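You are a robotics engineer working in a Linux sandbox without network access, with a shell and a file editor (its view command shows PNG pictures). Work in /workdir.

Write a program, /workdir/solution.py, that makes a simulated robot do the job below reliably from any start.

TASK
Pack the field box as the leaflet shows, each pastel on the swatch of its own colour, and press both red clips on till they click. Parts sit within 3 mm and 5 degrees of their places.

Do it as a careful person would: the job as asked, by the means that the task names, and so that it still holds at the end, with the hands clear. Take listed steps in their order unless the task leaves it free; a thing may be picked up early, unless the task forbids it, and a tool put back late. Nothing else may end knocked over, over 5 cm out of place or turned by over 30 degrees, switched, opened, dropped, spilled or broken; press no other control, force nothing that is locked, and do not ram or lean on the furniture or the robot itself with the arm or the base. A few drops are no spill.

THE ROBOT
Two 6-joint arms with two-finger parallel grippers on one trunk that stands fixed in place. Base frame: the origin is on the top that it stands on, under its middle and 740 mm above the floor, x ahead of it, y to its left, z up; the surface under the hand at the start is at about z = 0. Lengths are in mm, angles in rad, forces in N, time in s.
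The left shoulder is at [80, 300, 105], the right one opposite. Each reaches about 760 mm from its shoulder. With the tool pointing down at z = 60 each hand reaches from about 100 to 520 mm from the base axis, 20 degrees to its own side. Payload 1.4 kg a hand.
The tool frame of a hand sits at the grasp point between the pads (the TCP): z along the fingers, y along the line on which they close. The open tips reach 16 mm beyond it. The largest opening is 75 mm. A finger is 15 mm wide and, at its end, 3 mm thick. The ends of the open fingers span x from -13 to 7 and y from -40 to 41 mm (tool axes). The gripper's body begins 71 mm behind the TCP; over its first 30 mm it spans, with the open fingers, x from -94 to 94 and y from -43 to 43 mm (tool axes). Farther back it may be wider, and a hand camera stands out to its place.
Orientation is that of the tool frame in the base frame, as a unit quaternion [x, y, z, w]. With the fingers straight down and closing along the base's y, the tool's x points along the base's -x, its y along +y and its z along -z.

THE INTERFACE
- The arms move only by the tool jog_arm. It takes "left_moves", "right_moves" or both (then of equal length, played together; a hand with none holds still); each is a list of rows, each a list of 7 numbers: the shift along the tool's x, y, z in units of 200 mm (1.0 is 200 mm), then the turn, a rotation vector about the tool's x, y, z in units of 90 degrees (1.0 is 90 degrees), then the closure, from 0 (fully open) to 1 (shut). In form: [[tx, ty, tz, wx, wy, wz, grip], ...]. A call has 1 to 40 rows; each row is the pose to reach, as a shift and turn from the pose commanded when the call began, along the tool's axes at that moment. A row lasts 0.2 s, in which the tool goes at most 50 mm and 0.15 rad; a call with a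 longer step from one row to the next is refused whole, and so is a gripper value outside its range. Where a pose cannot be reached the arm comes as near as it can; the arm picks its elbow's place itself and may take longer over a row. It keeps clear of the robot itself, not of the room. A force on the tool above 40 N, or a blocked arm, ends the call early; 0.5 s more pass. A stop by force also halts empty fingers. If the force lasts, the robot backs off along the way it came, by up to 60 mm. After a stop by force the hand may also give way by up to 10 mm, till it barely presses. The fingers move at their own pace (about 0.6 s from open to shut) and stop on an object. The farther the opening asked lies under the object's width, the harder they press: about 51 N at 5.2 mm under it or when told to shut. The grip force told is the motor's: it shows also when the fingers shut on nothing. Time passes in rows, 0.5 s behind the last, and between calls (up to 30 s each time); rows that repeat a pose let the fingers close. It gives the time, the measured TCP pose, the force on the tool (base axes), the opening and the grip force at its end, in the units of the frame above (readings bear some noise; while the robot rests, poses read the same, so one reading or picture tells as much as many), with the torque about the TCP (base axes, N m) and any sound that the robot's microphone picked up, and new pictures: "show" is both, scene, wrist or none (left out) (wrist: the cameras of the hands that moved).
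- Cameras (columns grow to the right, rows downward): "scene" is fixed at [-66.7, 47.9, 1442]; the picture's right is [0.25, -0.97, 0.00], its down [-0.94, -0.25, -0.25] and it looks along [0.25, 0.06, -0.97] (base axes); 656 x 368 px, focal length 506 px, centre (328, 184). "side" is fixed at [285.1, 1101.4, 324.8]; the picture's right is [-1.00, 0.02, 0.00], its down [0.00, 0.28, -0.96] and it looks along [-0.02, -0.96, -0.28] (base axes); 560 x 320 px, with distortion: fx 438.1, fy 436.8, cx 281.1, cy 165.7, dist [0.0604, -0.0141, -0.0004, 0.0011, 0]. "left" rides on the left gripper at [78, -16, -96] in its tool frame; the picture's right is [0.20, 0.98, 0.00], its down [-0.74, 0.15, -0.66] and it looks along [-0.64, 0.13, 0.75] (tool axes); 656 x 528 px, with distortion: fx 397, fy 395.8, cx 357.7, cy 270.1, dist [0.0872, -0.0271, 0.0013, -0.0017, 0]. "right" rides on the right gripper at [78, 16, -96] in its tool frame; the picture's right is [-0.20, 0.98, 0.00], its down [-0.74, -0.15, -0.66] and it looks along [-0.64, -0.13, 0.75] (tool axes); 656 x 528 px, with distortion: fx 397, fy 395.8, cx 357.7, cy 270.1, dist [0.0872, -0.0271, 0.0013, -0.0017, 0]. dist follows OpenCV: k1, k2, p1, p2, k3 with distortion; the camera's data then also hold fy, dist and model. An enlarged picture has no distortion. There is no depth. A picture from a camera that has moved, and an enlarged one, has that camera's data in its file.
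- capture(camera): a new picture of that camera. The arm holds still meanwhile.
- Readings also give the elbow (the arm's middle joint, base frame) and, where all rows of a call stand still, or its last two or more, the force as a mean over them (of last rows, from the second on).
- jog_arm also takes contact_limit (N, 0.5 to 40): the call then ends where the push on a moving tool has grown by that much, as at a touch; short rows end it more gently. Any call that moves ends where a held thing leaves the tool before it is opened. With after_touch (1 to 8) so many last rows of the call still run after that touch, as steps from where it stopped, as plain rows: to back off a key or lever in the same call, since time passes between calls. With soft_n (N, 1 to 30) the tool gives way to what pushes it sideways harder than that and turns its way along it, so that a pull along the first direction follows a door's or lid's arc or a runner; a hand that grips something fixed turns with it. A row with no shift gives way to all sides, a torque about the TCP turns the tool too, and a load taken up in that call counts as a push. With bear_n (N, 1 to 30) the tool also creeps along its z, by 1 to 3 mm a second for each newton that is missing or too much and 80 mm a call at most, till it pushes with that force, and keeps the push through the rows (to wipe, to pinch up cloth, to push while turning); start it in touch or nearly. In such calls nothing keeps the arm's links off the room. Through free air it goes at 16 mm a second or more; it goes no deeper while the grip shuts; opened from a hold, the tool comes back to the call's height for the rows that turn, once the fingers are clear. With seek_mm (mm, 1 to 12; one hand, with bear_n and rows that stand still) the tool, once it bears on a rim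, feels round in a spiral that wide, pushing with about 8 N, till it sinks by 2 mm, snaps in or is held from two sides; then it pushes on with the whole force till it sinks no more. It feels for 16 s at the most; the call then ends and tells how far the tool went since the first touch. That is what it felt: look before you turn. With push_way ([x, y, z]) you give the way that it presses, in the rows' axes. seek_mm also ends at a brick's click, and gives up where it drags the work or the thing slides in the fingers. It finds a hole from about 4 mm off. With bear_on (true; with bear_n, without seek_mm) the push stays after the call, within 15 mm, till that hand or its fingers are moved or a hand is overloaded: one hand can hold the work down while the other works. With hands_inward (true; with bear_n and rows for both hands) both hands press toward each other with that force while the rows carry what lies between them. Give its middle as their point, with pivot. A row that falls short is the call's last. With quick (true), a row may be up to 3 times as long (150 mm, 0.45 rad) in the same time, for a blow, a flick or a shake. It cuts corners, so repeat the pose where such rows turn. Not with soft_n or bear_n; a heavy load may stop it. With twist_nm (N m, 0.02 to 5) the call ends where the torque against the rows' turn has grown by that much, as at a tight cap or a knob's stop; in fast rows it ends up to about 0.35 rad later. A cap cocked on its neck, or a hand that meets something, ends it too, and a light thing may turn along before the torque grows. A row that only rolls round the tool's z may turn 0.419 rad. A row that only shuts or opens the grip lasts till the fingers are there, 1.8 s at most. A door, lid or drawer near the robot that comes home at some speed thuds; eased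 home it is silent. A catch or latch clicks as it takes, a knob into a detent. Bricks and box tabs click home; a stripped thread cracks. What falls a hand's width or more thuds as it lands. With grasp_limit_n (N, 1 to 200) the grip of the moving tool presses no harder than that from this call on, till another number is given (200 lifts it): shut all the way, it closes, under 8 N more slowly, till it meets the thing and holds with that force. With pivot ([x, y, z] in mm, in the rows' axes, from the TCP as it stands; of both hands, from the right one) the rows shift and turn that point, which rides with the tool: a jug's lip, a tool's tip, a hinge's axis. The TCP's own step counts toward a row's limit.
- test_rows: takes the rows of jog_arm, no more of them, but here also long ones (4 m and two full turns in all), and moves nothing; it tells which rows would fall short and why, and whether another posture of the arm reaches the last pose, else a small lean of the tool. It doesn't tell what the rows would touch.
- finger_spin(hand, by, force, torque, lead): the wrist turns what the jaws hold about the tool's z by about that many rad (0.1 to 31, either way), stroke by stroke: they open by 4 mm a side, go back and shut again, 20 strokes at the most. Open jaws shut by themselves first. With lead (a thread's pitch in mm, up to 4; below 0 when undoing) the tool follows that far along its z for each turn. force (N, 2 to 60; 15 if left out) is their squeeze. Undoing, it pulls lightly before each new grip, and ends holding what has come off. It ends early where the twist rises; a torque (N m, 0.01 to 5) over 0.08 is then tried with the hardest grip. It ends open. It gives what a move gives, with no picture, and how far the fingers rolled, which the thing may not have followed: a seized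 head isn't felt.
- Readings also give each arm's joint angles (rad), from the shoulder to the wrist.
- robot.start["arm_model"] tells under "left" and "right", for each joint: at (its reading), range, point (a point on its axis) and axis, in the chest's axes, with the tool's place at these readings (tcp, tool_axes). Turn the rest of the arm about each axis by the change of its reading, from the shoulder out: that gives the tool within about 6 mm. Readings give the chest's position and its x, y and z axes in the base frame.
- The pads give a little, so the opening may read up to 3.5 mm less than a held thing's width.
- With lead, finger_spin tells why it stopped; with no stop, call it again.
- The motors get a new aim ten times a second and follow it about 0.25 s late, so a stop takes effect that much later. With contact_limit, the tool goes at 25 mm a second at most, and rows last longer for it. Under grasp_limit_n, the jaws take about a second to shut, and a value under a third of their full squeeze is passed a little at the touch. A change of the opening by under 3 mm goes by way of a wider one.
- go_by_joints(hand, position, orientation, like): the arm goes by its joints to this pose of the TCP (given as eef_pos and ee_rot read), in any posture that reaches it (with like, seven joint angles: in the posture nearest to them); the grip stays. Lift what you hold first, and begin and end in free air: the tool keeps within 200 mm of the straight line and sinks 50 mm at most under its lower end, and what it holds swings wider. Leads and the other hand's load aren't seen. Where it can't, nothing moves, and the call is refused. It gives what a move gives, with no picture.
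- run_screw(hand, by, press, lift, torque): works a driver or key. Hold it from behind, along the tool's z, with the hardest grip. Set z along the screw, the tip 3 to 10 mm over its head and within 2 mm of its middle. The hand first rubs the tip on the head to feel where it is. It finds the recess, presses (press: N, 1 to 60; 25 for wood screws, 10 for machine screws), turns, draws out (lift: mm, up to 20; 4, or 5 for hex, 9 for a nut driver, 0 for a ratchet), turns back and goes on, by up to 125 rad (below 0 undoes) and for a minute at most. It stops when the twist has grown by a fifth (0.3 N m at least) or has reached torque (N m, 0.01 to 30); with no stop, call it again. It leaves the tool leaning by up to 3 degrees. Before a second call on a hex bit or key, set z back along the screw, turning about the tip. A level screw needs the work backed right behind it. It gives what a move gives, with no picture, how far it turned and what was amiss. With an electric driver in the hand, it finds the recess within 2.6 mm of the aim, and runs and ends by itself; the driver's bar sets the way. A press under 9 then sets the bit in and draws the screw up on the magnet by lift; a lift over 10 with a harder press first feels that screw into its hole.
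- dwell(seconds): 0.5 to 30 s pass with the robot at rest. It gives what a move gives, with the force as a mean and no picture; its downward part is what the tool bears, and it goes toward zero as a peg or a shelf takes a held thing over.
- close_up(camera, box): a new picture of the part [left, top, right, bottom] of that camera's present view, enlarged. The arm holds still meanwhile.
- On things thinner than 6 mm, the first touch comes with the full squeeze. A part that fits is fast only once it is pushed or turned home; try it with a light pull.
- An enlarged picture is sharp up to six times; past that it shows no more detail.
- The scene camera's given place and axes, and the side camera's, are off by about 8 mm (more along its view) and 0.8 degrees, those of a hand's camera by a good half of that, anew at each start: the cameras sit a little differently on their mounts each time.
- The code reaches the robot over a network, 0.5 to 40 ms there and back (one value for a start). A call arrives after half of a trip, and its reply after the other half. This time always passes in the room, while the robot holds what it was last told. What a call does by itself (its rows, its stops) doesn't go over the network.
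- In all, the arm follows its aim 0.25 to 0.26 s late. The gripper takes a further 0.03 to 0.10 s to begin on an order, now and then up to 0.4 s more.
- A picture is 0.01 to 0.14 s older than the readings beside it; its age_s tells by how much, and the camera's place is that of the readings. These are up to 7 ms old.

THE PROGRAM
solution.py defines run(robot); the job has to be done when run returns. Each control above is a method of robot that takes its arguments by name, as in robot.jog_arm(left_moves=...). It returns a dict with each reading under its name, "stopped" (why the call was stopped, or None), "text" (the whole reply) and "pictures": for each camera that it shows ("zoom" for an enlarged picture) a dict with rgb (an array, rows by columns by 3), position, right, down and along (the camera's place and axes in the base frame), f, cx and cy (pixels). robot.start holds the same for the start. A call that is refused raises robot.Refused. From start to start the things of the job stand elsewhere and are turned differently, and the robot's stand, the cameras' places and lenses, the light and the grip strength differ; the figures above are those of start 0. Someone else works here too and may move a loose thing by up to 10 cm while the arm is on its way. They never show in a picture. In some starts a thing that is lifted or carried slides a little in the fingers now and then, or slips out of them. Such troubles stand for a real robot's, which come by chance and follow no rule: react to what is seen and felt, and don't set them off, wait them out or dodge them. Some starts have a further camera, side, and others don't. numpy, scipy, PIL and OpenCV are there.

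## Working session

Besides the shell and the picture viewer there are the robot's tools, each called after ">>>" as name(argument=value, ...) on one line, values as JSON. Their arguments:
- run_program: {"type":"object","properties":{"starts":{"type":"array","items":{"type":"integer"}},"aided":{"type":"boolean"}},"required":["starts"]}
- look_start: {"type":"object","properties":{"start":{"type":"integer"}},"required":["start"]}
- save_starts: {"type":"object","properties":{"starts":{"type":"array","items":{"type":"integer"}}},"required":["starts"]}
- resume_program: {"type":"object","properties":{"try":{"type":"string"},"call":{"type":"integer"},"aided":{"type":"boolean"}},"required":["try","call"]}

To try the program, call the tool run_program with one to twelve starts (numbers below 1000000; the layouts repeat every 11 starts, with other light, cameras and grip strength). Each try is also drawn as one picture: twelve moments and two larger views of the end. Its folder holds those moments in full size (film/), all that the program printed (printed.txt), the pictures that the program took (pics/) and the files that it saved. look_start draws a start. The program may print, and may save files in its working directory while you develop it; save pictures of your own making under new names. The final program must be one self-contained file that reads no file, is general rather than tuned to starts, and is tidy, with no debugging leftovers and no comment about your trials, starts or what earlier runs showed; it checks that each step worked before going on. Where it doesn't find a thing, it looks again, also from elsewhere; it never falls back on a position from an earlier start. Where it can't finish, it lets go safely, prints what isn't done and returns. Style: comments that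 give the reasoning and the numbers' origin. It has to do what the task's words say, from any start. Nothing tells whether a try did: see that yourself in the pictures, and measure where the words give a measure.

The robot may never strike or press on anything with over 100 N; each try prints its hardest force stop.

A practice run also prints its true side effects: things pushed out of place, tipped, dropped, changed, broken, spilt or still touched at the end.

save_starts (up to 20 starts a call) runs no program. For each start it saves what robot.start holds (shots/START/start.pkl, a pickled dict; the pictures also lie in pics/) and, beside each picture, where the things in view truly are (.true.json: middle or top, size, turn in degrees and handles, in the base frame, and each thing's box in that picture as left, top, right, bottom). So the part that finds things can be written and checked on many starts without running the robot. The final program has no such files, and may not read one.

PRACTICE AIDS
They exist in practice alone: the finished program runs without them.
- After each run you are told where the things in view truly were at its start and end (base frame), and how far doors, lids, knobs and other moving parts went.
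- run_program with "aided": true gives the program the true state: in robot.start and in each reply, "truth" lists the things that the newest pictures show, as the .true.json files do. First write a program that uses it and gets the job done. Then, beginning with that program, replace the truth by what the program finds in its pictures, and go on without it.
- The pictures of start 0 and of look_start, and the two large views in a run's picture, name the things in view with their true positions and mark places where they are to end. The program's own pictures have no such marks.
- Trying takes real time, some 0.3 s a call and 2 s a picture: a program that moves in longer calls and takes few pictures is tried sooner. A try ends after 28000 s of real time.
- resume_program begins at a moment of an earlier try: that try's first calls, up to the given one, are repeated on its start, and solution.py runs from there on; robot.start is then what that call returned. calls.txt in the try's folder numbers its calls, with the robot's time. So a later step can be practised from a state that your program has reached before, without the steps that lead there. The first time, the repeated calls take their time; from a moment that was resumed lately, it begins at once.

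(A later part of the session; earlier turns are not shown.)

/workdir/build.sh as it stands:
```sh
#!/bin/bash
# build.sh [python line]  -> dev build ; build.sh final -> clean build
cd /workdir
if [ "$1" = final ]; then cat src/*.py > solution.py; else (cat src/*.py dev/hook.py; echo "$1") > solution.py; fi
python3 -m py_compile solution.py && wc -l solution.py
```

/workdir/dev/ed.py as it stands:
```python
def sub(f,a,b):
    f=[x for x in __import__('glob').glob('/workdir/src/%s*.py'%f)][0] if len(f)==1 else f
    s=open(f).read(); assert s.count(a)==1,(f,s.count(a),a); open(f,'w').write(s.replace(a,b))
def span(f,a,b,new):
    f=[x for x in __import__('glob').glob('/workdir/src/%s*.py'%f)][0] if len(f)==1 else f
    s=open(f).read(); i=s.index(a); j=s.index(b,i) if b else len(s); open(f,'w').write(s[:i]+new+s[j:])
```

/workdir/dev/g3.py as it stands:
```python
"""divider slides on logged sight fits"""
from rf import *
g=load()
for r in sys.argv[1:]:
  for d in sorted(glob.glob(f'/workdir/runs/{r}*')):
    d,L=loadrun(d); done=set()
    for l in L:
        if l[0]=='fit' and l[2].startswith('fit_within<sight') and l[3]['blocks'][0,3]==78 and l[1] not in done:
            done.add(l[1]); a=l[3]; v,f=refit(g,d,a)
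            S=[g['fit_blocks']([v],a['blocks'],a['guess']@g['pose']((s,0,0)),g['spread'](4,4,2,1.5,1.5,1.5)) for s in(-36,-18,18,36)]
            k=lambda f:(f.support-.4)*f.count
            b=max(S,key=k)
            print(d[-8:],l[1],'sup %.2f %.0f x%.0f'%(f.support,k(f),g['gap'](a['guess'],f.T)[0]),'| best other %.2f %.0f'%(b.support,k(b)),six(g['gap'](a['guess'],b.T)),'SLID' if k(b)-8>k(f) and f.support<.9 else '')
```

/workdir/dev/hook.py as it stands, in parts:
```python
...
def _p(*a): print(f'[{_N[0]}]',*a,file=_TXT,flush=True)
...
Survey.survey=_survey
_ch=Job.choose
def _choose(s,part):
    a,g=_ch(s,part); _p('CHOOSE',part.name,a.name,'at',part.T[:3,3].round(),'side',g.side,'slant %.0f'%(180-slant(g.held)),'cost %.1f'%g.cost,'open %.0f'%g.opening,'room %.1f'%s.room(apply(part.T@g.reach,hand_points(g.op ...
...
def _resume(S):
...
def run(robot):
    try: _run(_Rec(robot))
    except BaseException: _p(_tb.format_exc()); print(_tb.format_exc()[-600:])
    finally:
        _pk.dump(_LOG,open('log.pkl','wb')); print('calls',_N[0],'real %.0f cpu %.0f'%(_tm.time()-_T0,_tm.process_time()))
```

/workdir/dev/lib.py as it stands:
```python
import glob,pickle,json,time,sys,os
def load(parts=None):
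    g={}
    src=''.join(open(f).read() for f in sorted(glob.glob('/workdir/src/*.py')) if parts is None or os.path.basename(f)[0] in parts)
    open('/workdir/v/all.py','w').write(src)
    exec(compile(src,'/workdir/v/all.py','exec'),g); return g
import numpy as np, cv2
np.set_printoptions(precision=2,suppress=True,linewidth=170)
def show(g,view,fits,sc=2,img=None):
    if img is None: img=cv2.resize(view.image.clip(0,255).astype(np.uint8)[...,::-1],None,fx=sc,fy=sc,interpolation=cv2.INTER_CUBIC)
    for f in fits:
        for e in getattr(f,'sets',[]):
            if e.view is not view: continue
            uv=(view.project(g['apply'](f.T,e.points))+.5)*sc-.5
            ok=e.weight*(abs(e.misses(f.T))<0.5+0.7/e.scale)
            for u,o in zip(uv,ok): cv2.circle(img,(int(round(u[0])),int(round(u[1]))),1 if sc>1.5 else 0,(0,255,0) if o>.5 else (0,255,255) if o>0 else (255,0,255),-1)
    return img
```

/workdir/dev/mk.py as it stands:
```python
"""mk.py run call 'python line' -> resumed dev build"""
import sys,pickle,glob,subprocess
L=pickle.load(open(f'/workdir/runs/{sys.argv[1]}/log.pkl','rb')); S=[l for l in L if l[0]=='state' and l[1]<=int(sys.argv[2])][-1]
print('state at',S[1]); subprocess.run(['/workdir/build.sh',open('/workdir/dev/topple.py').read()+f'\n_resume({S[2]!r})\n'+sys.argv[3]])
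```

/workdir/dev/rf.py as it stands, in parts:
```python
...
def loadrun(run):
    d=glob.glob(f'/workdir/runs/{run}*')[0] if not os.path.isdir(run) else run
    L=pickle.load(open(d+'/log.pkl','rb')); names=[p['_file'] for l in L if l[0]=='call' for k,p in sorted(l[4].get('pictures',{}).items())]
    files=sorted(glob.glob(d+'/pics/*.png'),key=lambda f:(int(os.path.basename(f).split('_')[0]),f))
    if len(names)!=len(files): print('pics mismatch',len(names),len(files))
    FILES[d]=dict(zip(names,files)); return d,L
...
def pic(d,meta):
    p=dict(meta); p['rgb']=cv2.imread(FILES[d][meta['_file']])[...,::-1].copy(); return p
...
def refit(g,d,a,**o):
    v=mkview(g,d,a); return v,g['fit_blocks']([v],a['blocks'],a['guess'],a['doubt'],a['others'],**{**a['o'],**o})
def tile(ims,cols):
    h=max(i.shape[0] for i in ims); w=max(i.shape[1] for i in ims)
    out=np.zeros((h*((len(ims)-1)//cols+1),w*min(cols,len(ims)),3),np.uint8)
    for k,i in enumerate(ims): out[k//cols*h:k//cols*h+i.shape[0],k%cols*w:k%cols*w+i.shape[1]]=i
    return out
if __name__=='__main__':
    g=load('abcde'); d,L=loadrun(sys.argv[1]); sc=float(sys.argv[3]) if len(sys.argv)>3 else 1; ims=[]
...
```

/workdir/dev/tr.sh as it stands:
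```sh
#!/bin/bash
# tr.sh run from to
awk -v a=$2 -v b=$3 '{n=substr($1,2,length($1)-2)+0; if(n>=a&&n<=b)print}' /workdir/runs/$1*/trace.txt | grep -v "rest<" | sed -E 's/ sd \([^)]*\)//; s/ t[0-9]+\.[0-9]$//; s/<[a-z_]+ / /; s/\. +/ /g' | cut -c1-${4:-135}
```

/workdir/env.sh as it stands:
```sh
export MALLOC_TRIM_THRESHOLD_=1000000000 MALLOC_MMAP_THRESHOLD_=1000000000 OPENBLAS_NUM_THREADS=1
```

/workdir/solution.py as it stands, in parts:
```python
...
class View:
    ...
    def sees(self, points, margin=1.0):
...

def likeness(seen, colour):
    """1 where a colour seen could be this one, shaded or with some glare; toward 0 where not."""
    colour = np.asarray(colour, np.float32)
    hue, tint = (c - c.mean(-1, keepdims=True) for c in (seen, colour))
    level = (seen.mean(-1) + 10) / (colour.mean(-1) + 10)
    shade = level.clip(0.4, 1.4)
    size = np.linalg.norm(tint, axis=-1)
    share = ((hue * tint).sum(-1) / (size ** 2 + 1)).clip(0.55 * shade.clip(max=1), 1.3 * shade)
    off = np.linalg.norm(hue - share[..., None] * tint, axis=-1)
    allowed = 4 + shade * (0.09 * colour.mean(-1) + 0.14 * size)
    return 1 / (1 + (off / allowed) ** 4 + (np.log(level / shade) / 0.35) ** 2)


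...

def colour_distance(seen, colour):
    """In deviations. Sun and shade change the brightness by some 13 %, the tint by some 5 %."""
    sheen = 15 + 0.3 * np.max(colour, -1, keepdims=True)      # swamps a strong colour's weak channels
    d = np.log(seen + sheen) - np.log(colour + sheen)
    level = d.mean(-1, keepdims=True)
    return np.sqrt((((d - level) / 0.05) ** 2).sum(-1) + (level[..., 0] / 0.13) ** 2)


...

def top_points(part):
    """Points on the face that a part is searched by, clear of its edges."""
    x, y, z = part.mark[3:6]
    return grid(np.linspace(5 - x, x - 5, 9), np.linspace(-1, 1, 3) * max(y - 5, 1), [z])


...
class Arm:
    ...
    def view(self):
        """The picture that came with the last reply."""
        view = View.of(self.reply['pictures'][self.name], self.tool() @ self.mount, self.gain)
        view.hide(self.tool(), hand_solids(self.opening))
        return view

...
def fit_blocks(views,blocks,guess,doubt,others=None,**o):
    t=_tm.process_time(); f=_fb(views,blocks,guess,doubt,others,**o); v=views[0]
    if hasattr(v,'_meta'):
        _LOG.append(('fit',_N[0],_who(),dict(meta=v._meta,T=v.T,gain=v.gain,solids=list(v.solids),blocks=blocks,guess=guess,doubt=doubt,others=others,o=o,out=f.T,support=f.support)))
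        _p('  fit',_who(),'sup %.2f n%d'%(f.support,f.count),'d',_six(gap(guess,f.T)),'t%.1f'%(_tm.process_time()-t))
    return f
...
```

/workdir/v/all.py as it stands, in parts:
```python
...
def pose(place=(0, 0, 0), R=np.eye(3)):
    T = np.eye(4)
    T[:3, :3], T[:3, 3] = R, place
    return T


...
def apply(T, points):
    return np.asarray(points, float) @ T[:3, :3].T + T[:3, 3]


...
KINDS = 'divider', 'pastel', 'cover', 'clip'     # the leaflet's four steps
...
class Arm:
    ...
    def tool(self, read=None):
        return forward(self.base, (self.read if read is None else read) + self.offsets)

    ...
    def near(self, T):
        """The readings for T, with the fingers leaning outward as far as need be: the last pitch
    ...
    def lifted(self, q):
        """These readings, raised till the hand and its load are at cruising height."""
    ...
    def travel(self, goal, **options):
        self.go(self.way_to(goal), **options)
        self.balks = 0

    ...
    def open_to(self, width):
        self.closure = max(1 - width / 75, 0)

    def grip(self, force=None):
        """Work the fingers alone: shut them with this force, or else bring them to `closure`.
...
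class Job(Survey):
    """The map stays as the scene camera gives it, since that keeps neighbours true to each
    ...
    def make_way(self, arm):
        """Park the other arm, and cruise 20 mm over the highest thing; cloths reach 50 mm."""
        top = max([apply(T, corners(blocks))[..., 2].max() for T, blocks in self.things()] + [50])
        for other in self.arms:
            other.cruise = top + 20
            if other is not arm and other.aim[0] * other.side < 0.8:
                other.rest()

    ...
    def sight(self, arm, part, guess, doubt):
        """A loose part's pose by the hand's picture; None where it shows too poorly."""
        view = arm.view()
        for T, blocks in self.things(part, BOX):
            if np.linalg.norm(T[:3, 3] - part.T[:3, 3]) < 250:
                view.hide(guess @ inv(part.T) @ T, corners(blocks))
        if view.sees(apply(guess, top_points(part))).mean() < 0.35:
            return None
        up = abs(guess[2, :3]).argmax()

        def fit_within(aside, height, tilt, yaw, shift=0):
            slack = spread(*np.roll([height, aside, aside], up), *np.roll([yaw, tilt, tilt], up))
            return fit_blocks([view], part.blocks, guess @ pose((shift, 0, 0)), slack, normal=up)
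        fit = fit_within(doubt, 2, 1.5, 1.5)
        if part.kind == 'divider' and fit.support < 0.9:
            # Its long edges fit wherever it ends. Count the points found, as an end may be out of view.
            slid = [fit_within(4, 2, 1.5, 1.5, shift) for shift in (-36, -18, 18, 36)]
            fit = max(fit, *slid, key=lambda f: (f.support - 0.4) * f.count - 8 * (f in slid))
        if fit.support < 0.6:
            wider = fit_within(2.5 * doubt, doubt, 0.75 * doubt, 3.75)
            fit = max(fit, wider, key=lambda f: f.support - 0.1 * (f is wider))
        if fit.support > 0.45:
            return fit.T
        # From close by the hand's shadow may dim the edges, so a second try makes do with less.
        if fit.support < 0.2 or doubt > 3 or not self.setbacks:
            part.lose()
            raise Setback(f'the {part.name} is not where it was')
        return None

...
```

View /workdir/v/r.png

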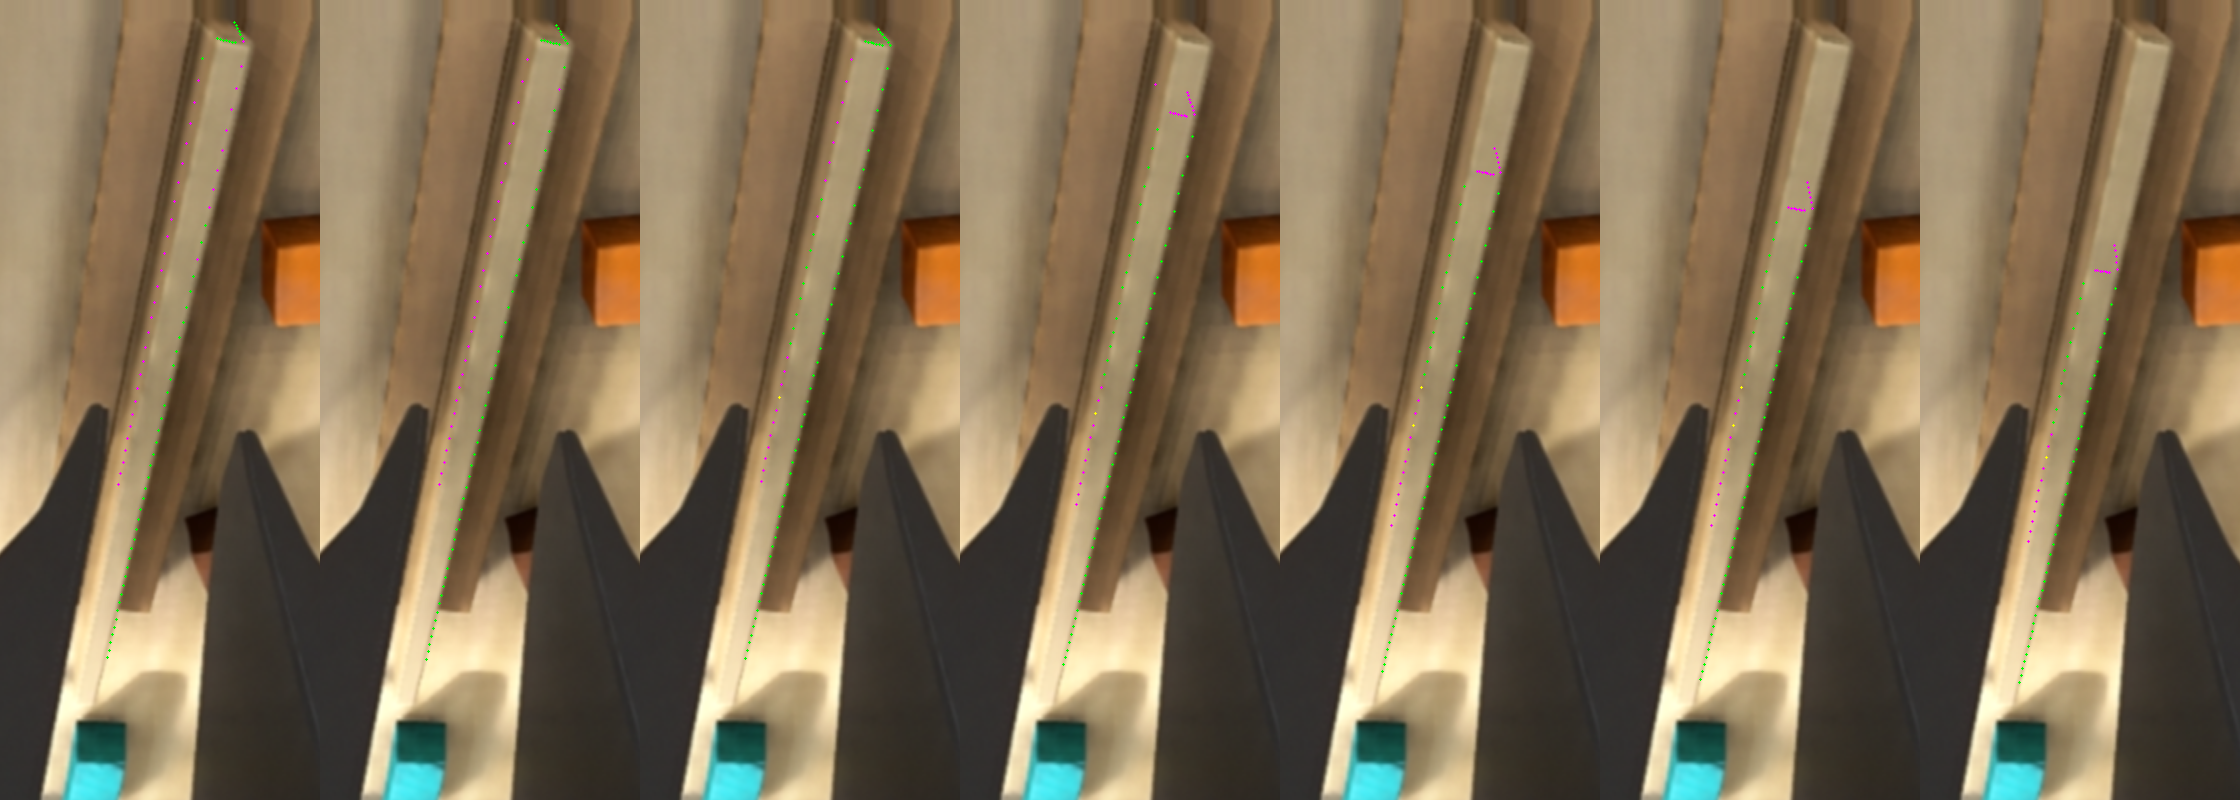

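```bash
cd /workdir/dev; . ../env.sh; cat > e102.py <<'E'
from ed import *
sub('h','fit.support < 0.9:\n            # Its long','fit.support < 0.95:\n            # Its long')
sub('h','(-36, -18, 18, 36)','(-36, -24, -12, 12, 24, 36)')
sub('h','f.count - 8 * (f in slid)','f.count - 4 * (f in slid)')
sub('g3.py','(-36,-18,18,36)','(-36,-24,-12,12,24,36)')
sub('g3.py','k(b)-8>k(f) and f.support<.9','k(b)-4>k(f) and f.support<.95')
sub('hook.py','_ch=Job.choose\n','''_lsa=linear_sum_assignment
def linear_sum_assignment(c):
    r,k=_lsa(c); f=_sys._getframe(1)
    if f.f_code.co_name=='sightings':
        A,P=f.f_locals['apart'],f.f_locals['parts']; free=[i for i in range(len(A)) if i not in r]
        _p('COSTS',' '.join('%s %.1f/%.1f'%(P[j].name[:4],c[i,j] if i<len(A) else 99,min([c[m,j] for m in free]+[99])) for i,j in zip(r,k)))
    return r,k
_ch=Job.choose
''')
E
PYTHONPATH=. python3 e102.py; python3 g3.py 046; python3 - <<'E'
import pickle,subprocess
L=pickle.load(open('/workdir/runs/046_start130/log.pkl','rb')); S=[l for l in L if l[0]=='state' and l[1]<=495][-1][2]
S['parts']=[(n,s,('divider' in n or 'pastel' in n) and 'white' not in n) for n,s,p in S['parts']]
pickle.dump(S,open('s130.pkl','wb'))
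code=f'''
_resume({S!r})
_pr=Job.prepare
def _prep(j):
    [p for p in j.parts if 'white' in p.name][0].last=np.array([190.,75.]); _pr(j)
Job.prepare=_prep
KINDS_ALL=KINDS
_pk3=Job.pack
def _pk4(s,part):
    if part.kind=='cover': raise KeyboardInterrupt
    return _pk3(s,part)
Job.pack=_pk4
'''
open('r130.txt','w').write(code)
subprocess.run(['/workdir/build.sh',code])
E
```

```text
start130 46 sup 0.59 17 x-2 | best other 0.78 34 (0.2 2.0 -0.7 | -0.5 -1.5 0.1) SLID
start130 47 sup 0.90 43 x-1 | best other 0.86 39 (0.7 -0.5 2.1 | 0.8 0.0 0.3) 
start130 67 sup 1.00 53 x4 | best other 1.00 53 (12.9 0.7 -1.9 | 0.4 0.1 1.1) 
start130 68 sup 0.82 33 x0 | best other 0.96 40 (24.0 0.1 -1.2 | 0.3 0.1 0.3) SLID
start130 92 sup 0.84 49 x-3 | best other 1.00 56 (12.0 -0.5 -0.7 | -0.7 0.1 -0.4) SLID
start130 93 sup 0.86 58 x-0 | best other 0.99 68 (12.0 0.7 -1.3 | 0.4 0.2 0.1) SLID
start130 120 sup 0.93 61 x1 | best other 1.00 67 (26.7 0.2 -1.8 | -0.4 -0.2 0.8) SLID
start130 121 sup 0.90 57 x-0 | best other 1.00 62 (12.0 0.4 -1.0 | 0.3 0.2 0.0) SLID
start130 155 sup 0.99 66 x-0 | best other 0.99 63 (-12.0 -0.3 -0.5 | -0.5 -0.1 -0.0) 
start130 156 sup 0.89 56 x-0 | best other 0.83 42 (-12.0 -0.3 -0.3 | -0.2 -0.0 0.0) 
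start130 170 sup 0.99 60 x-0 | best other 0.94 49 (12.0 -0.9 -1.0 | 0.3 0.0 0.5) 
start130 171 sup 1.00 51 x-0 | best other 0.96 44 (12.0 0.3 -1.1 | 0.2 -0.0 0.1) 
2246 solution.py
```

>>> resume_program(try="045_start130", call=368)

```text
start 130: the program ran to its end; ended at 1677 s after 322 calls; force stops 0; side effects: none; picture: runs/047_start130/film.png
truly, at the start (base frame, mm): field box middle [297.0, 200.0, 28.0], turned -90.0 degrees; chunky pastel middle [393.0, -10.0, 17.0], turned 156.0 degrees; chunky pastel middle [485.0, 157.0, 17.0], turned -164.0 degrees; chunky pastel middle [145.0, 190.0, 9.0], turned -58.0 degrees; chunky pastel middle [126.0, -85.0, 9.0], turned 172.0 degrees; chunky pastel middle [521.0, -156.0, 14.0], turned 166.0 degrees; chunky pastel middle [450.0, -38.0, 17.0], turned 92.0 degrees; chunky pastel middle [307.0, -35.0, 17.0], turned 9.0 degrees; chunky pastel middle [563.0, -89.0, 9.0], turned -37.0 degrees; chunky pastel middle [105.0, 73.0, 9.0], turned 75.0 degrees; chunky pastel middle [450.0, -198.0, 17.0], turned -113.0 degrees; chunky pastel middle [479.0, 59.0, 17.0], turned -58.0 degrees; chunky pastel middle [166.0, -28.0, 9.0], turned 144.0 degrees; foam-lined cover middle [189.0, 494.0, 21.0], turned -56.0 degrees; foam-lined cover middle [355.0, 450.0, 22.0], turned 0.0 degrees; foam-lined cover middle [463.0, 450.0, 22.0], turned 0.0 degrees
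truly, at the end (base frame, mm): field box middle [297.0, 200.0, 28.0], turned -90.0 degrees; chunky pastel middle [347.0, 291.0, 29.0], turned 89.0 degrees; chunky pastel middle [315.0, 291.0, 29.0], turned -90.0 degrees; chunky pastel middle [280.0, 292.0, 29.0], turned -90.0 degrees; chunky pastel middle [248.0, 292.0, 29.0], turned 89.0 degrees; chunky pastel middle [347.0, 199.0, 29.0], turned 89.0 degrees; chunky pastel middle [314.0, 199.0, 29.0], turned 89.0 degrees; chunky pastel middle [281.0, 200.0, 29.0], turned -90.0 degrees; chunky pastel middle [247.0, 200.0, 29.0], turned -90.0 degrees; chunky pastel middle [144.0, 120.0, 9.0], turned 65.0 degrees; chunky pastel middle [314.0, 107.0, 32.0], turned -90.0 degrees; chunky pastel middle [281.0, 107.0, 29.0], turned -89.0 degrees; chunky pastel middle [248.0, 108.0, 29.0], turned 90.0 degrees; foam-lined cover middle [189.0, 494.0, 21.0], turned -56.0 degrees; foam-lined cover middle [355.0, 450.0, 22.0], turned 0.0 degrees; foam-lined cover middle [463.0, 450.0, 22.0], turned 0.0 degrees
Setback: 'numpy.float64' object is not iterable
Setback: 'numpy.float64' object is not iterable
Setback: 'numpy.float64' object is not iterable
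Setback: 'numpy.float64' object is not iterable
Setback: 'numpy.float64' object is not iterable
Setback: 'numpy.float64' object is not iterable
Setback: 'numpy.float64' object is not iterable
Setback: 'numpy.float64' object is not iterable
Setback: 'numpy.float64' object is not iterable
Setback: 'numpy.float64' object is not iterable
Setback: 'numpy.float64' object is not iterable
Setback: 'numpy.float64' object is not iterable
Setback: 'numpy.float64' object is not iterable
Setback: 'numpy.float64' object is not iterable
Setback: 'numpy.float64' object is not iterable
Setback: 'numpy.float64' object is not iterable
Setback: 'numpy.float64' object is not iterable
Setback: 'numpy.float64' object is not iterable
Setback: 'numpy.float64' object is not iterable
Setback: 'numpy.float64' object is not iterable
Setback: 'numpy.float64' object is not iterable
Setback: 'numpy.float64' object is not iterable
Setback: 'numpy.float64' object is not iterable
Setback: 'numpy.float64' object is not iterable
Setback: 'numpy.float64' object is not iterable
Setback: 'numpy.float64' object is not iterable
Not packed: white pastel, cover 1, cover 2, cover 3, clip 1, clip 2
calls 322 real 1240 cpu 223
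```

```bash
cd /workdir/dev; . ../env.sh; ./tr.sh 047_start130 0 75 | grep -v "grip None" | cut -c1-140 | head -80
```

```text
[9] COSTS cove 2.2/15.3 cove 2.3/15.3 cove 2.6/15.3
[9] COSTS clip 4.3/15.6 clip 5.9/15.6
[9] COSTS whit 1.5/10.7
[9] survey box [302.5 196.8   8.2] -90.3 missing []
[9] HUNT divider 1
[11] l hunt n41 at [302 197 130.] err (-0.3 -0.3 -0.4 | 0.0 -0.1 -0.0) F [1 1 1.] w74.6 t1019
[20] COSTS cove 1.9/14.7 cove 2.0/14.7 cove 2.5/14.7
[20] COSTS clip 4.2/15.6 clip 5.9/15.6
[20] COSTS whit 1.3/10.7
[20] survey box [302.5 197 8.1] -90.3 missing []
[20] HUNT divider 1
[22] l hunt n41 at [303 197 130.] err (0.3 -0.0 -0.1 | -0.0 0.2 0.1) F [ 1 -0 -1.] w74.6 t1041
[32] COSTS cove 1.9/14.4 cove 2.0/14.4 cove 2.5/14.4
[32] COSTS clip 4.0/15.6 clip 5.3/15.6
[32] COSTS whit 1.3/9.3
[32] survey box [302.5 197 7.9] -90.2 missing []
[32] HUNT divider 2
[34] l hunt n41 at [302 197 129.] err (-0.4 0.3 -0.8 | 0.1 0.2 -0.1) F [ 0 -1 0.] w74.6 t1066
[44] COSTS cove 2.0/13.8 cove 2.0/13.8 cove 2.5/13.8
[44] COSTS clip 4.1/15.6 clip 5.4/15.6
[44] COSTS whit 1.3/9.6
[44] survey box [302.5 197 7.8] -90.2 missing []
[44] HUNT divider 2
[46] l hunt n41 at [302 197 131.] err (-0.1 0.3 0.8 | 0.1 -0.3 0.2) F [ 1 0 -0.] w74.6 t1091
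[56] COSTS cove 1.9/14.1 cove 2.0/14.1 cove 2.5/14.1
[56] COSTS clip 4.0/15.5 clip 5.3/15.5
[56] COSTS whit 1.4/9.9
[56] survey box [302.5 197 7.7] -90.2 missing []
[56] HUNT pink pastel
[58] l hunt n41 at [303 196 129.] err (0.2 -0.6 -1.0 | -0.1 0.1 0.0) F [ 0 -1 1.] w74.6 t1116
[68] COSTS cove 1.9/14.1 cove 1.9/14.1 cove 2.5/14.1
[68] COSTS clip 4.1/15.5 clip 5.3/15.5
[68] COSTS whit 1.2/9.6
[68] survey box [302.6 197 7.6] -90.2 missing []
[68] HUNT pink pastel
[70] l hunt n41 at [302 197 131.] err (-0.1 0.2 1.4 | -0.0 -0.1 -0.1) F [1 0 0.] w74.6 t1141
```

```bash
cd /workdir/dev; . ../env.sh; cat topple.py; cat > drop.py <<'E'

def _drops(count,seed,skip=()):
    """practice only: let pastels fall over the box"""
    R=np.random.default_rng(seed); left=[count]
    Job.secure=lambda s,p:None
    pick,pack,insist=Job.pick,Job.pack,Job.insist
    def pk(s,part):
        arm=pick(s,part)
        if left[0]>0 and part.kind=='pastel':
            left[0]-=1; s.make_way(arm)
            xy=apply(s.box,[R.uniform(-20 if arm.side<0 else -140,140),R.uniform(-80,80),0])
            T=arm.tool(); q=arm.lifted(arm.near(pose((*xy[:2],80),T[:3,:3]))); q[5]=R.uniform(-1.5,1.5)
            arm.travel(q); c=arm.closure; p=arm.part; arm.part=None; arm.open_to(arm.width+12); arm.grip(); arm.grip(15); arm.part=p
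            _p('DROP',part.name,xy.round(),'after',s.setbacks,'setbacks'); s.setbacks=1; raise StopIteration
        return arm
    def ins(s,tries,step,*a):
        while True:
            try: return insist(s,tries,step,*a)
            except StopIteration: pass
    def pc(s,part):
        if part.kind=='cover': raise KeyboardInterrupt
        return pack(s,part)
    Job.pick,Job.pack,Job.insist=pk,pc,ins
E
sed 's/topple.py/drop.py/' mk.py > mkd.py; python3 mkd.py 046_start130 494 '_drops(8,1)'
```

```text
# ---- dev: topple clips on purpose, then right them
def _drop(j,part,pitch,h,shift=(0,0),yaw=0):
    arm=j.pick(part); T=arm.tool()
    for s in (1,-1):
        G=pose((T[0,3]+shift[0],T[1,3]+shift[1],h))@turn(z=yaw)@pose(R=T[:3,:3])@turn(y=s*pitch)
        if arm.joints(G,.03) is not None: break
    arm.travel(arm.near(G),settle=True); _p('DROP',part.name,G[:3,3].round(),s*pitch)
    part.T=None; part.last=arm.tool()[:2,3]
    arm.part=None; arm.open_to(75); arm.grip(); arm.rise()
_sr=Job.see_roll; _fr=fit_roll; _SC=[]; _EXTRA=[]
def fit_roll(*a):
    global _p
    p=_p; _p=lambda *a:None
    try: r=_fr(*a)
    finally: _p=p
    _SC.append(r[0])
    if len(_SC)==24: _p('   ',' '.join('%2d'%(99*f) for f in _SC)); _SC.clear()
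    return r
def _see_roll(s,part):
    _sr(s,part)
    _p('ROLL',part.name,'%.0f'%slant(part.T),part.T[:3,3].round(),'%.0f'%heading(part.T))
    if _EXTRA and not any(np.linalg.norm(gap(T,part.T)[:3])<10 for T in _EXTRA[1:]):
        _EXTRA.append(part.T); ground = pose((0, 0, apply(part.T, corners(CLIP))[..., 2].min())); T=levelled(part.T @ pose((0, 0, 18)), ground); arm=s.watcher(T[:2,3]); k=len(_EXTRA)
        for ang in (90,-90):
            for back in (0,):
                try:
                    q=s.lookout(arm,T,[ang])
                    if s.room(arm.body(q,75))>10 and abs(q[5])<2.6 and arm.agrees(arm.way_to(q)):
                        arm.travel(q,look=True); v=arm.view(); _LOG.append(('extra',_N[0],k,dict(meta=v._meta,T=v.T,gain=v.gain,solids=list(v.solids),at=T,ang=ang,back=back)))
                except Setback: pass
Job.see_roll=_see_roll
def _topple(cases,extra=False,finish=False):
    if extra: _EXTRA.append(None)
    def work(j):
        j.prepare(); clips=sorted([p for p in j.parts if p.kind=='clip'],key=lambda p:p.T[1,3])
        for k,*case in cases:
            part=clips[k]; j.setbacks=0
            if not j.insist(2,lambda:(j.locate(part),_drop(j,part,*case))): break
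            j.setbacks=1
            ok=j.insist(4,lambda:(j.locate(part),j.turn_upright(part))); _p('RIGHTED' if ok else 'NOT RIGHTED'); print(case,ok)
            if not ok: break
        if finish:
            for p in clips: j.insist(4,lambda:p.packed or j.pack(p))
            print('clicks',j.fastened())
            for p in clips:
                if p.packed: p.T=j.box@p.seat; j.see_roll(p); p.T=None
        j.insist(2,j.empty_hands)
        for a in j.arms: a.rest()
    Job.work=work
_lg=Job.let_go
def _snaps():
    def let_go(s,arm,way=()):
        if not way: return _lg(s,arm)
        dr,gr=arm.drive,arm.grip
        def snap(): arm.robot.capture(camera=arm.name); _p('SNAP')
        snap(); arm.drive=lambda *a,**k:(dr(*a,**k),snap()); arm.grip=lambda *a,**k:(gr(*a,**k),snap())
        try: _lg(s,arm,way)
        finally: del arm.drive,arm.grip
    Job.let_go=let_go
2259 solution.py
state at 486
```

>>> resume_program(try="046_start130", call=488)

```text
start 130: the program ran to its end; ended at 4034 s after 950 calls; force stops 0; side effects: none; picture: runs/048_start130/film.png
truly, at the start (base frame, mm): field box middle [297.0, 200.0, 28.0], turned -90.0 degrees; chunky pastel middle [393.0, -10.0, 17.0], turned 156.0 degrees; chunky pastel middle [485.0, 157.0, 17.0], turned -164.0 degrees; chunky pastel middle [145.0, 190.0, 9.0], turned -58.0 degrees; chunky pastel middle [126.0, -85.0, 9.0], turned 172.0 degrees; chunky pastel middle [521.0, -156.0, 14.0], turned 166.0 degrees; chunky pastel middle [450.0, -38.0, 17.0], turned 92.0 degrees; chunky pastel middle [307.0, -35.0, 17.0], turned 9.0 degrees; chunky pastel middle [563.0, -89.0, 9.0], turned -37.0 degrees; chunky pastel middle [105.0, 73.0, 9.0], turned 75.0 degrees; chunky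 pastel middle [450.0, -198.0, 17.0], turned -113.0 degrees; chunky pastel middle [479.0, 59.0, 17.0], turned -58.0 degrees; chunky pastel middle [166.0, -28.0, 9.0], turned 144.0 degrees; foam-lined cover middle [189.0, 494.0, 21.0], turned -56.0 degrees; foam-lined cover middle [355.0, 450.0, 22.0], turned 0.0 degrees; foam-lined cover middle [463.0, 450.0, 22.0], turned 0.0 degrees
truly, at the end (base frame, mm): field box middle [297.0, 200.0, 28.0], turned -90.0 degrees; chunky pastel middle [393.0, -10.0, 17.0], turned 157.0 degrees; chunky pastel middle [314.0, 291.0, 29.0], turned 90.0 degrees; chunky pastel middle [281.0, 292.0, 29.0], turned -90.0 degrees; chunky pastel middle [246.0, 291.0, 29.0], turned 90.0 degrees; chunky pastel middle [347.0, 200.0, 29.0], turned 91.0 degrees; chunky pastel middle [312.0, 199.0, 29.0], turned 90.0 degrees; chunky pastel middle [280.0, 200.0, 29.0], turned -90.0 degrees; chunky pastel middle [248.0, 200.0, 29.0], turned -90.0 degrees; chunky pastel middle [346.0, 108.0, 28.0], turned 90.0 degrees; chunky pastel middle [314.0, 108.0, 29.0], turned -90.0 degrees; chunky pastel middle [280.0, 108.0, 29.0], turned -91.0 degrees; chunky pastel middle [247.0, 108.0, 29.0], turned 89.0 degrees; foam-lined cover middle [188.0, 494.0, 21.0], turned -56.0 degrees; foam-lined cover middle [355.0, 450.0, 22.0], turned 0.0 degrees; foam-lined cover middle [463.0, 450.0, 22.0], turned 0.0 degrees
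Setback: the yellow pastel is nowhere to be seen
Setback: the yellow pastel is nowhere to be seen
Setback: the yellow pastel is nowhere to be seen
Setback: the yellow pastel is nowhere to be seen
Setback: the fingers missed the white pastel
Setback: the fingers missed the white pastel
Setback: the fingers missed the white pastel
Setback: the fingers missed the white pastel
Setback: the yellow pastel is nowhere to be seen
Setback: the yellow pastel is nowhere to be seen
Setback: the yellow pastel is nowhere to be seen
Setback: the yellow pastel is nowhere to be seen
Setback: the fingers missed the white pastel
Setback: the fingers missed the white pastel
Setback: a finger has met something by the white pastel
Setback: a finger has met something by the white pastel
Setback: the yellow pastel is nowhere to be seen
Setback: the yellow pastel is nowhere to be seen
Setback: the yellow pastel is nowhere to be seen
Setback: the yellow pastel is nowhere to be seen
Setback: the fingers missed the white pastel
Setback: a finger has met something by the white pastel
Not packed: yellow pastel, cover 1, cover 2, cover 3, clip 1, clip 2
calls 950 real 3475 cpu 337
```

```bash
cd /workdir/dev; . ../env.sh; cp final_045.py ../solution.py; grep -E "DROP|HUNT|SETBACK|CHOOSE|SEATED|COSTS (yel|whi)" ../runs/048_start130/trace.txt | cut -c1-125 | grep -v "HUNT yellow" | awk '!/COSTS/ || ++n<4'; cat > g5.py <<'E'
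from rf import *
g=load(); d,L=loadrun('048_start130'); S=[l for l in L if l[0]=='state'][0][2]
def views(lo,hi):
    for l in L:
        if l[0]=='call' and lo<=l[1]<=hi:
            for k,name in enumerate(('left','right')):
                if name in l[4].get('pictures',{}) and l[2]=='jog_arm':
                    class R: start=dict(l[4])
                    a=g['Arm'](R,name); o,m,gn,_,_=S['arms'][k]; a.offsets,a.mount,a.gain=map(np.array,(o,m,gn))
                    a.reply=dict(l[4],pictures={name:pic(d,l[4]['pictures'][name])}); yield l[1],a,a.view()
if __name__=='__main__':
    part=[p for p in g['kit']() if p.name.startswith('yellow')][0]; T0=g['pose']((398,-13,8))@g['turn'](z=156); ims=[]
    for n,a,v in views(0,45):
        sh=v.sees(g['apply'](T0,g['top_points'](part))).mean()
        if sh>.2:
            f=g['fit_blocks']([v],part.blocks,T0,g['spread'](5,5,2,2,2,2)); c,mo=g['paint'](v,g['apply'](f.T,g['top_points'](part)))
            print(n,a.name,round(sh,2),'sup %.2f n%d'%(f.support,f.count),c,round(mo,1),*(() if c is None else (g['likeness'](c,part.mark[6:9]).round(2),g['colour_distance'](c,np.array([part.mark[6:9],g['BOARD']])))))
            i=show(g,v,[f],1)[:430].copy(); cv2.putText(i,str(n),(5,20),0,.7,(255,0,0),2); ims.append(i)
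    cv2.imwrite('/workdir/v/r.png',tile(ims,3))
E
python3 g5.py
```

```text
[10] COSTS whit 2.3/11.0 yell 99.0/12.1
[42] SETBACK the yellow pastel is nowhere to be seen
[51] COSTS whit 1.9/10.7 yell 99.0/12.3
[83] SETBACK the yellow pastel is nowhere to be seen
[93] COSTS whit 2.0/10.2 yell 99.0/12.1
[125] SETBACK the yellow pastel is nowhere to be seen
[167] SETBACK the yellow pastel is nowhere to be seen
[183] CHOOSE white pastel left at [111.  71.   0.] side 0 slant 10 cost 2.5 open 31 room 6.4
[195] DROP white pastel [374. 193.   7.] after 0 setbacks
[209] HUNT white pastel
[211] HUNT found [353. 179.  42.] [  -4.   -8. -105.]
[212] CHOOSE white pastel left at [353. 179.  42.] side 180 slant 0 cost 0.0 open 31 room 8.3
[223] DROP white pastel [272.  72.   7.] after 1 setbacks
[237] HUNT white pastel
[239] HUNT found [252. 143.  37.] [-1.  1. -4.]
[240] CHOOSE white pastel left at [252. 143.  37.] side 0 slant 0 cost 0.0 open 31 room 4.6
[250] DROP white pastel [287. 105.   7.] after 1 setbacks
[264] HUNT white pastel
[266] HUNT found [277. 118.  39.] [   1.   -2. -141.]
[267] CHOOSE white pastel left at [277. 118.  39.] side 0 slant 0 cost 0.0 open 31 room 10.4
[278] DROP white pastel [343. 329.  10.] after 1 setbacks
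[292] HUNT white pastel
[295] HUNT found [264. 291.  40.] [  -1.    3. -176.]
[296] CHOOSE white pastel left at [264. 291.  40.] side 180 slant 0 cost 0.0 open 31 room 8.6
[306] DROP white pastel [348. 245.   8.] after 1 setbacks
[320] HUNT white pastel
[322] HUNT found [358. 288.  27.] [ 16. -12. -71.]
[323] CHOOSE white pastel left at [358. 288.  27.] side 0 slant 0 cost 1.5 open 25 room 6.1
[333] DROP white pastel [244. 210.   9.] after 1 setbacks
[347] HUNT white pastel
[349] HUNT found [234. 207.  32.] [  1.   3. -89.]
[350] CHOOSE white pastel left at [234. 207.  32.] side 0 slant 0 cost 3.0 open 34 room -1.0
[355] SETBACK the fingers missed the white pastel
[371] CHOOSE white pastel left at [235. 207.  32.] side 180 slant 0 cost 3.0 open 34 room -1.1
[377] SETBACK the fingers missed the white pastel
[393] CHOOSE white pastel left at [235. 207.  32.] side 0 slant 0 cost 3.0 open 34 room -1.1
[399] SETBACK the fingers missed the white pastel
[415] CHOOSE white pastel left at [235. 207.  32.] side 180 slant 0 cost 3.0 open 34 room -1.3
[421] SETBACK the fingers missed the white pastel
[468] SETBACK the yellow pastel is nowhere to be seen
[509] SETBACK the yellow pastel is nowhere to be seen
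[551] SETBACK the yellow pastel is nowhere to be seen
[593] SETBACK the yellow pastel is nowhere to be seen
[604] CHOOSE white pastel left at [237. 208.  31.] side 180 slant 10 cost 7.0 open 37 room -2.0
[610] SETBACK the fingers missed the white pastel
[625] CHOOSE white pastel left at [237. 208.  31.] side 0 slant 10 cost 7.0 open 37 room -2.0
[631] SETBACK the fingers missed the white pastel
[647] CHOOSE white pastel left at [238. 208.  31.] side 90 slant 0 cost 5.0 open 70 room -2.7
[651] SETBACK a finger has met something by the white pastel
[662] CHOOSE white pastel left at [238. 208.  31.] side 90 slant 0 cost 5.0 open 70 room -2.7
[666] SETBACK a finger has met something by the white pastel
[708] SETBACK the yellow pastel is nowhere to be seen
[749] SETBACK the yellow pastel is nowhere to be seen
[791] SETBACK the yellow pastel is nowhere to be seen
[833] SETBACK the yellow pastel is nowhere to be seen
[844] CHOOSE white pastel left at [239. 208.  31.] side 0 slant 0 cost 15.1 open 42 room -1.1
[850] SETBACK the fingers missed the white pastel
[865] CHOOSE white pastel right at [238. 208.  31.] side 90 slant 38 cost 19.5 open 67 room -1.5
[869] SETBACK a finger has met something by the white pastel
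[880] CHOOSE white pastel left at [239. 208.  31.] side 90 slant 0 cost 6.5 open 64 room -2.4
[891] DROP white pastel [264. 280.   8.] after 2 setbacks
[905] HUNT white pastel
[907] HUNT found [290. 281.  39.] [  2.  -1. -28.]
[908] CHOOSE white pastel left at [290. 281.  39.] side 0 slant 0 cost 0.0 open 31 room 9.6
[918] DROP white pastel [300. 259.   8.] after 1 setbacks
[932] HUNT white pastel
[934] HUNT found [355. 194.  36.] [   2.   -1. -105.]
[935] CHOOSE white pastel left at [355. 194.  36.] side 180 slant 0 cost 0.0 open 31 room 4.0
[949] SEATED white pastel 1.0
14 left 1.0 sup 0.78 n54 [287.01 299.78 235.94] 0.3 0.62 [10.68  4.13]
16 left 1.0 sup 0.73 n72 [250.72 261.79 226.86] 0.3 0.47 [11.64  4.02]
17 left 0.67 sup 0.69 n42 [291.97 308.49 257.75] 0.4 0.47 [11.53  4.64]
```

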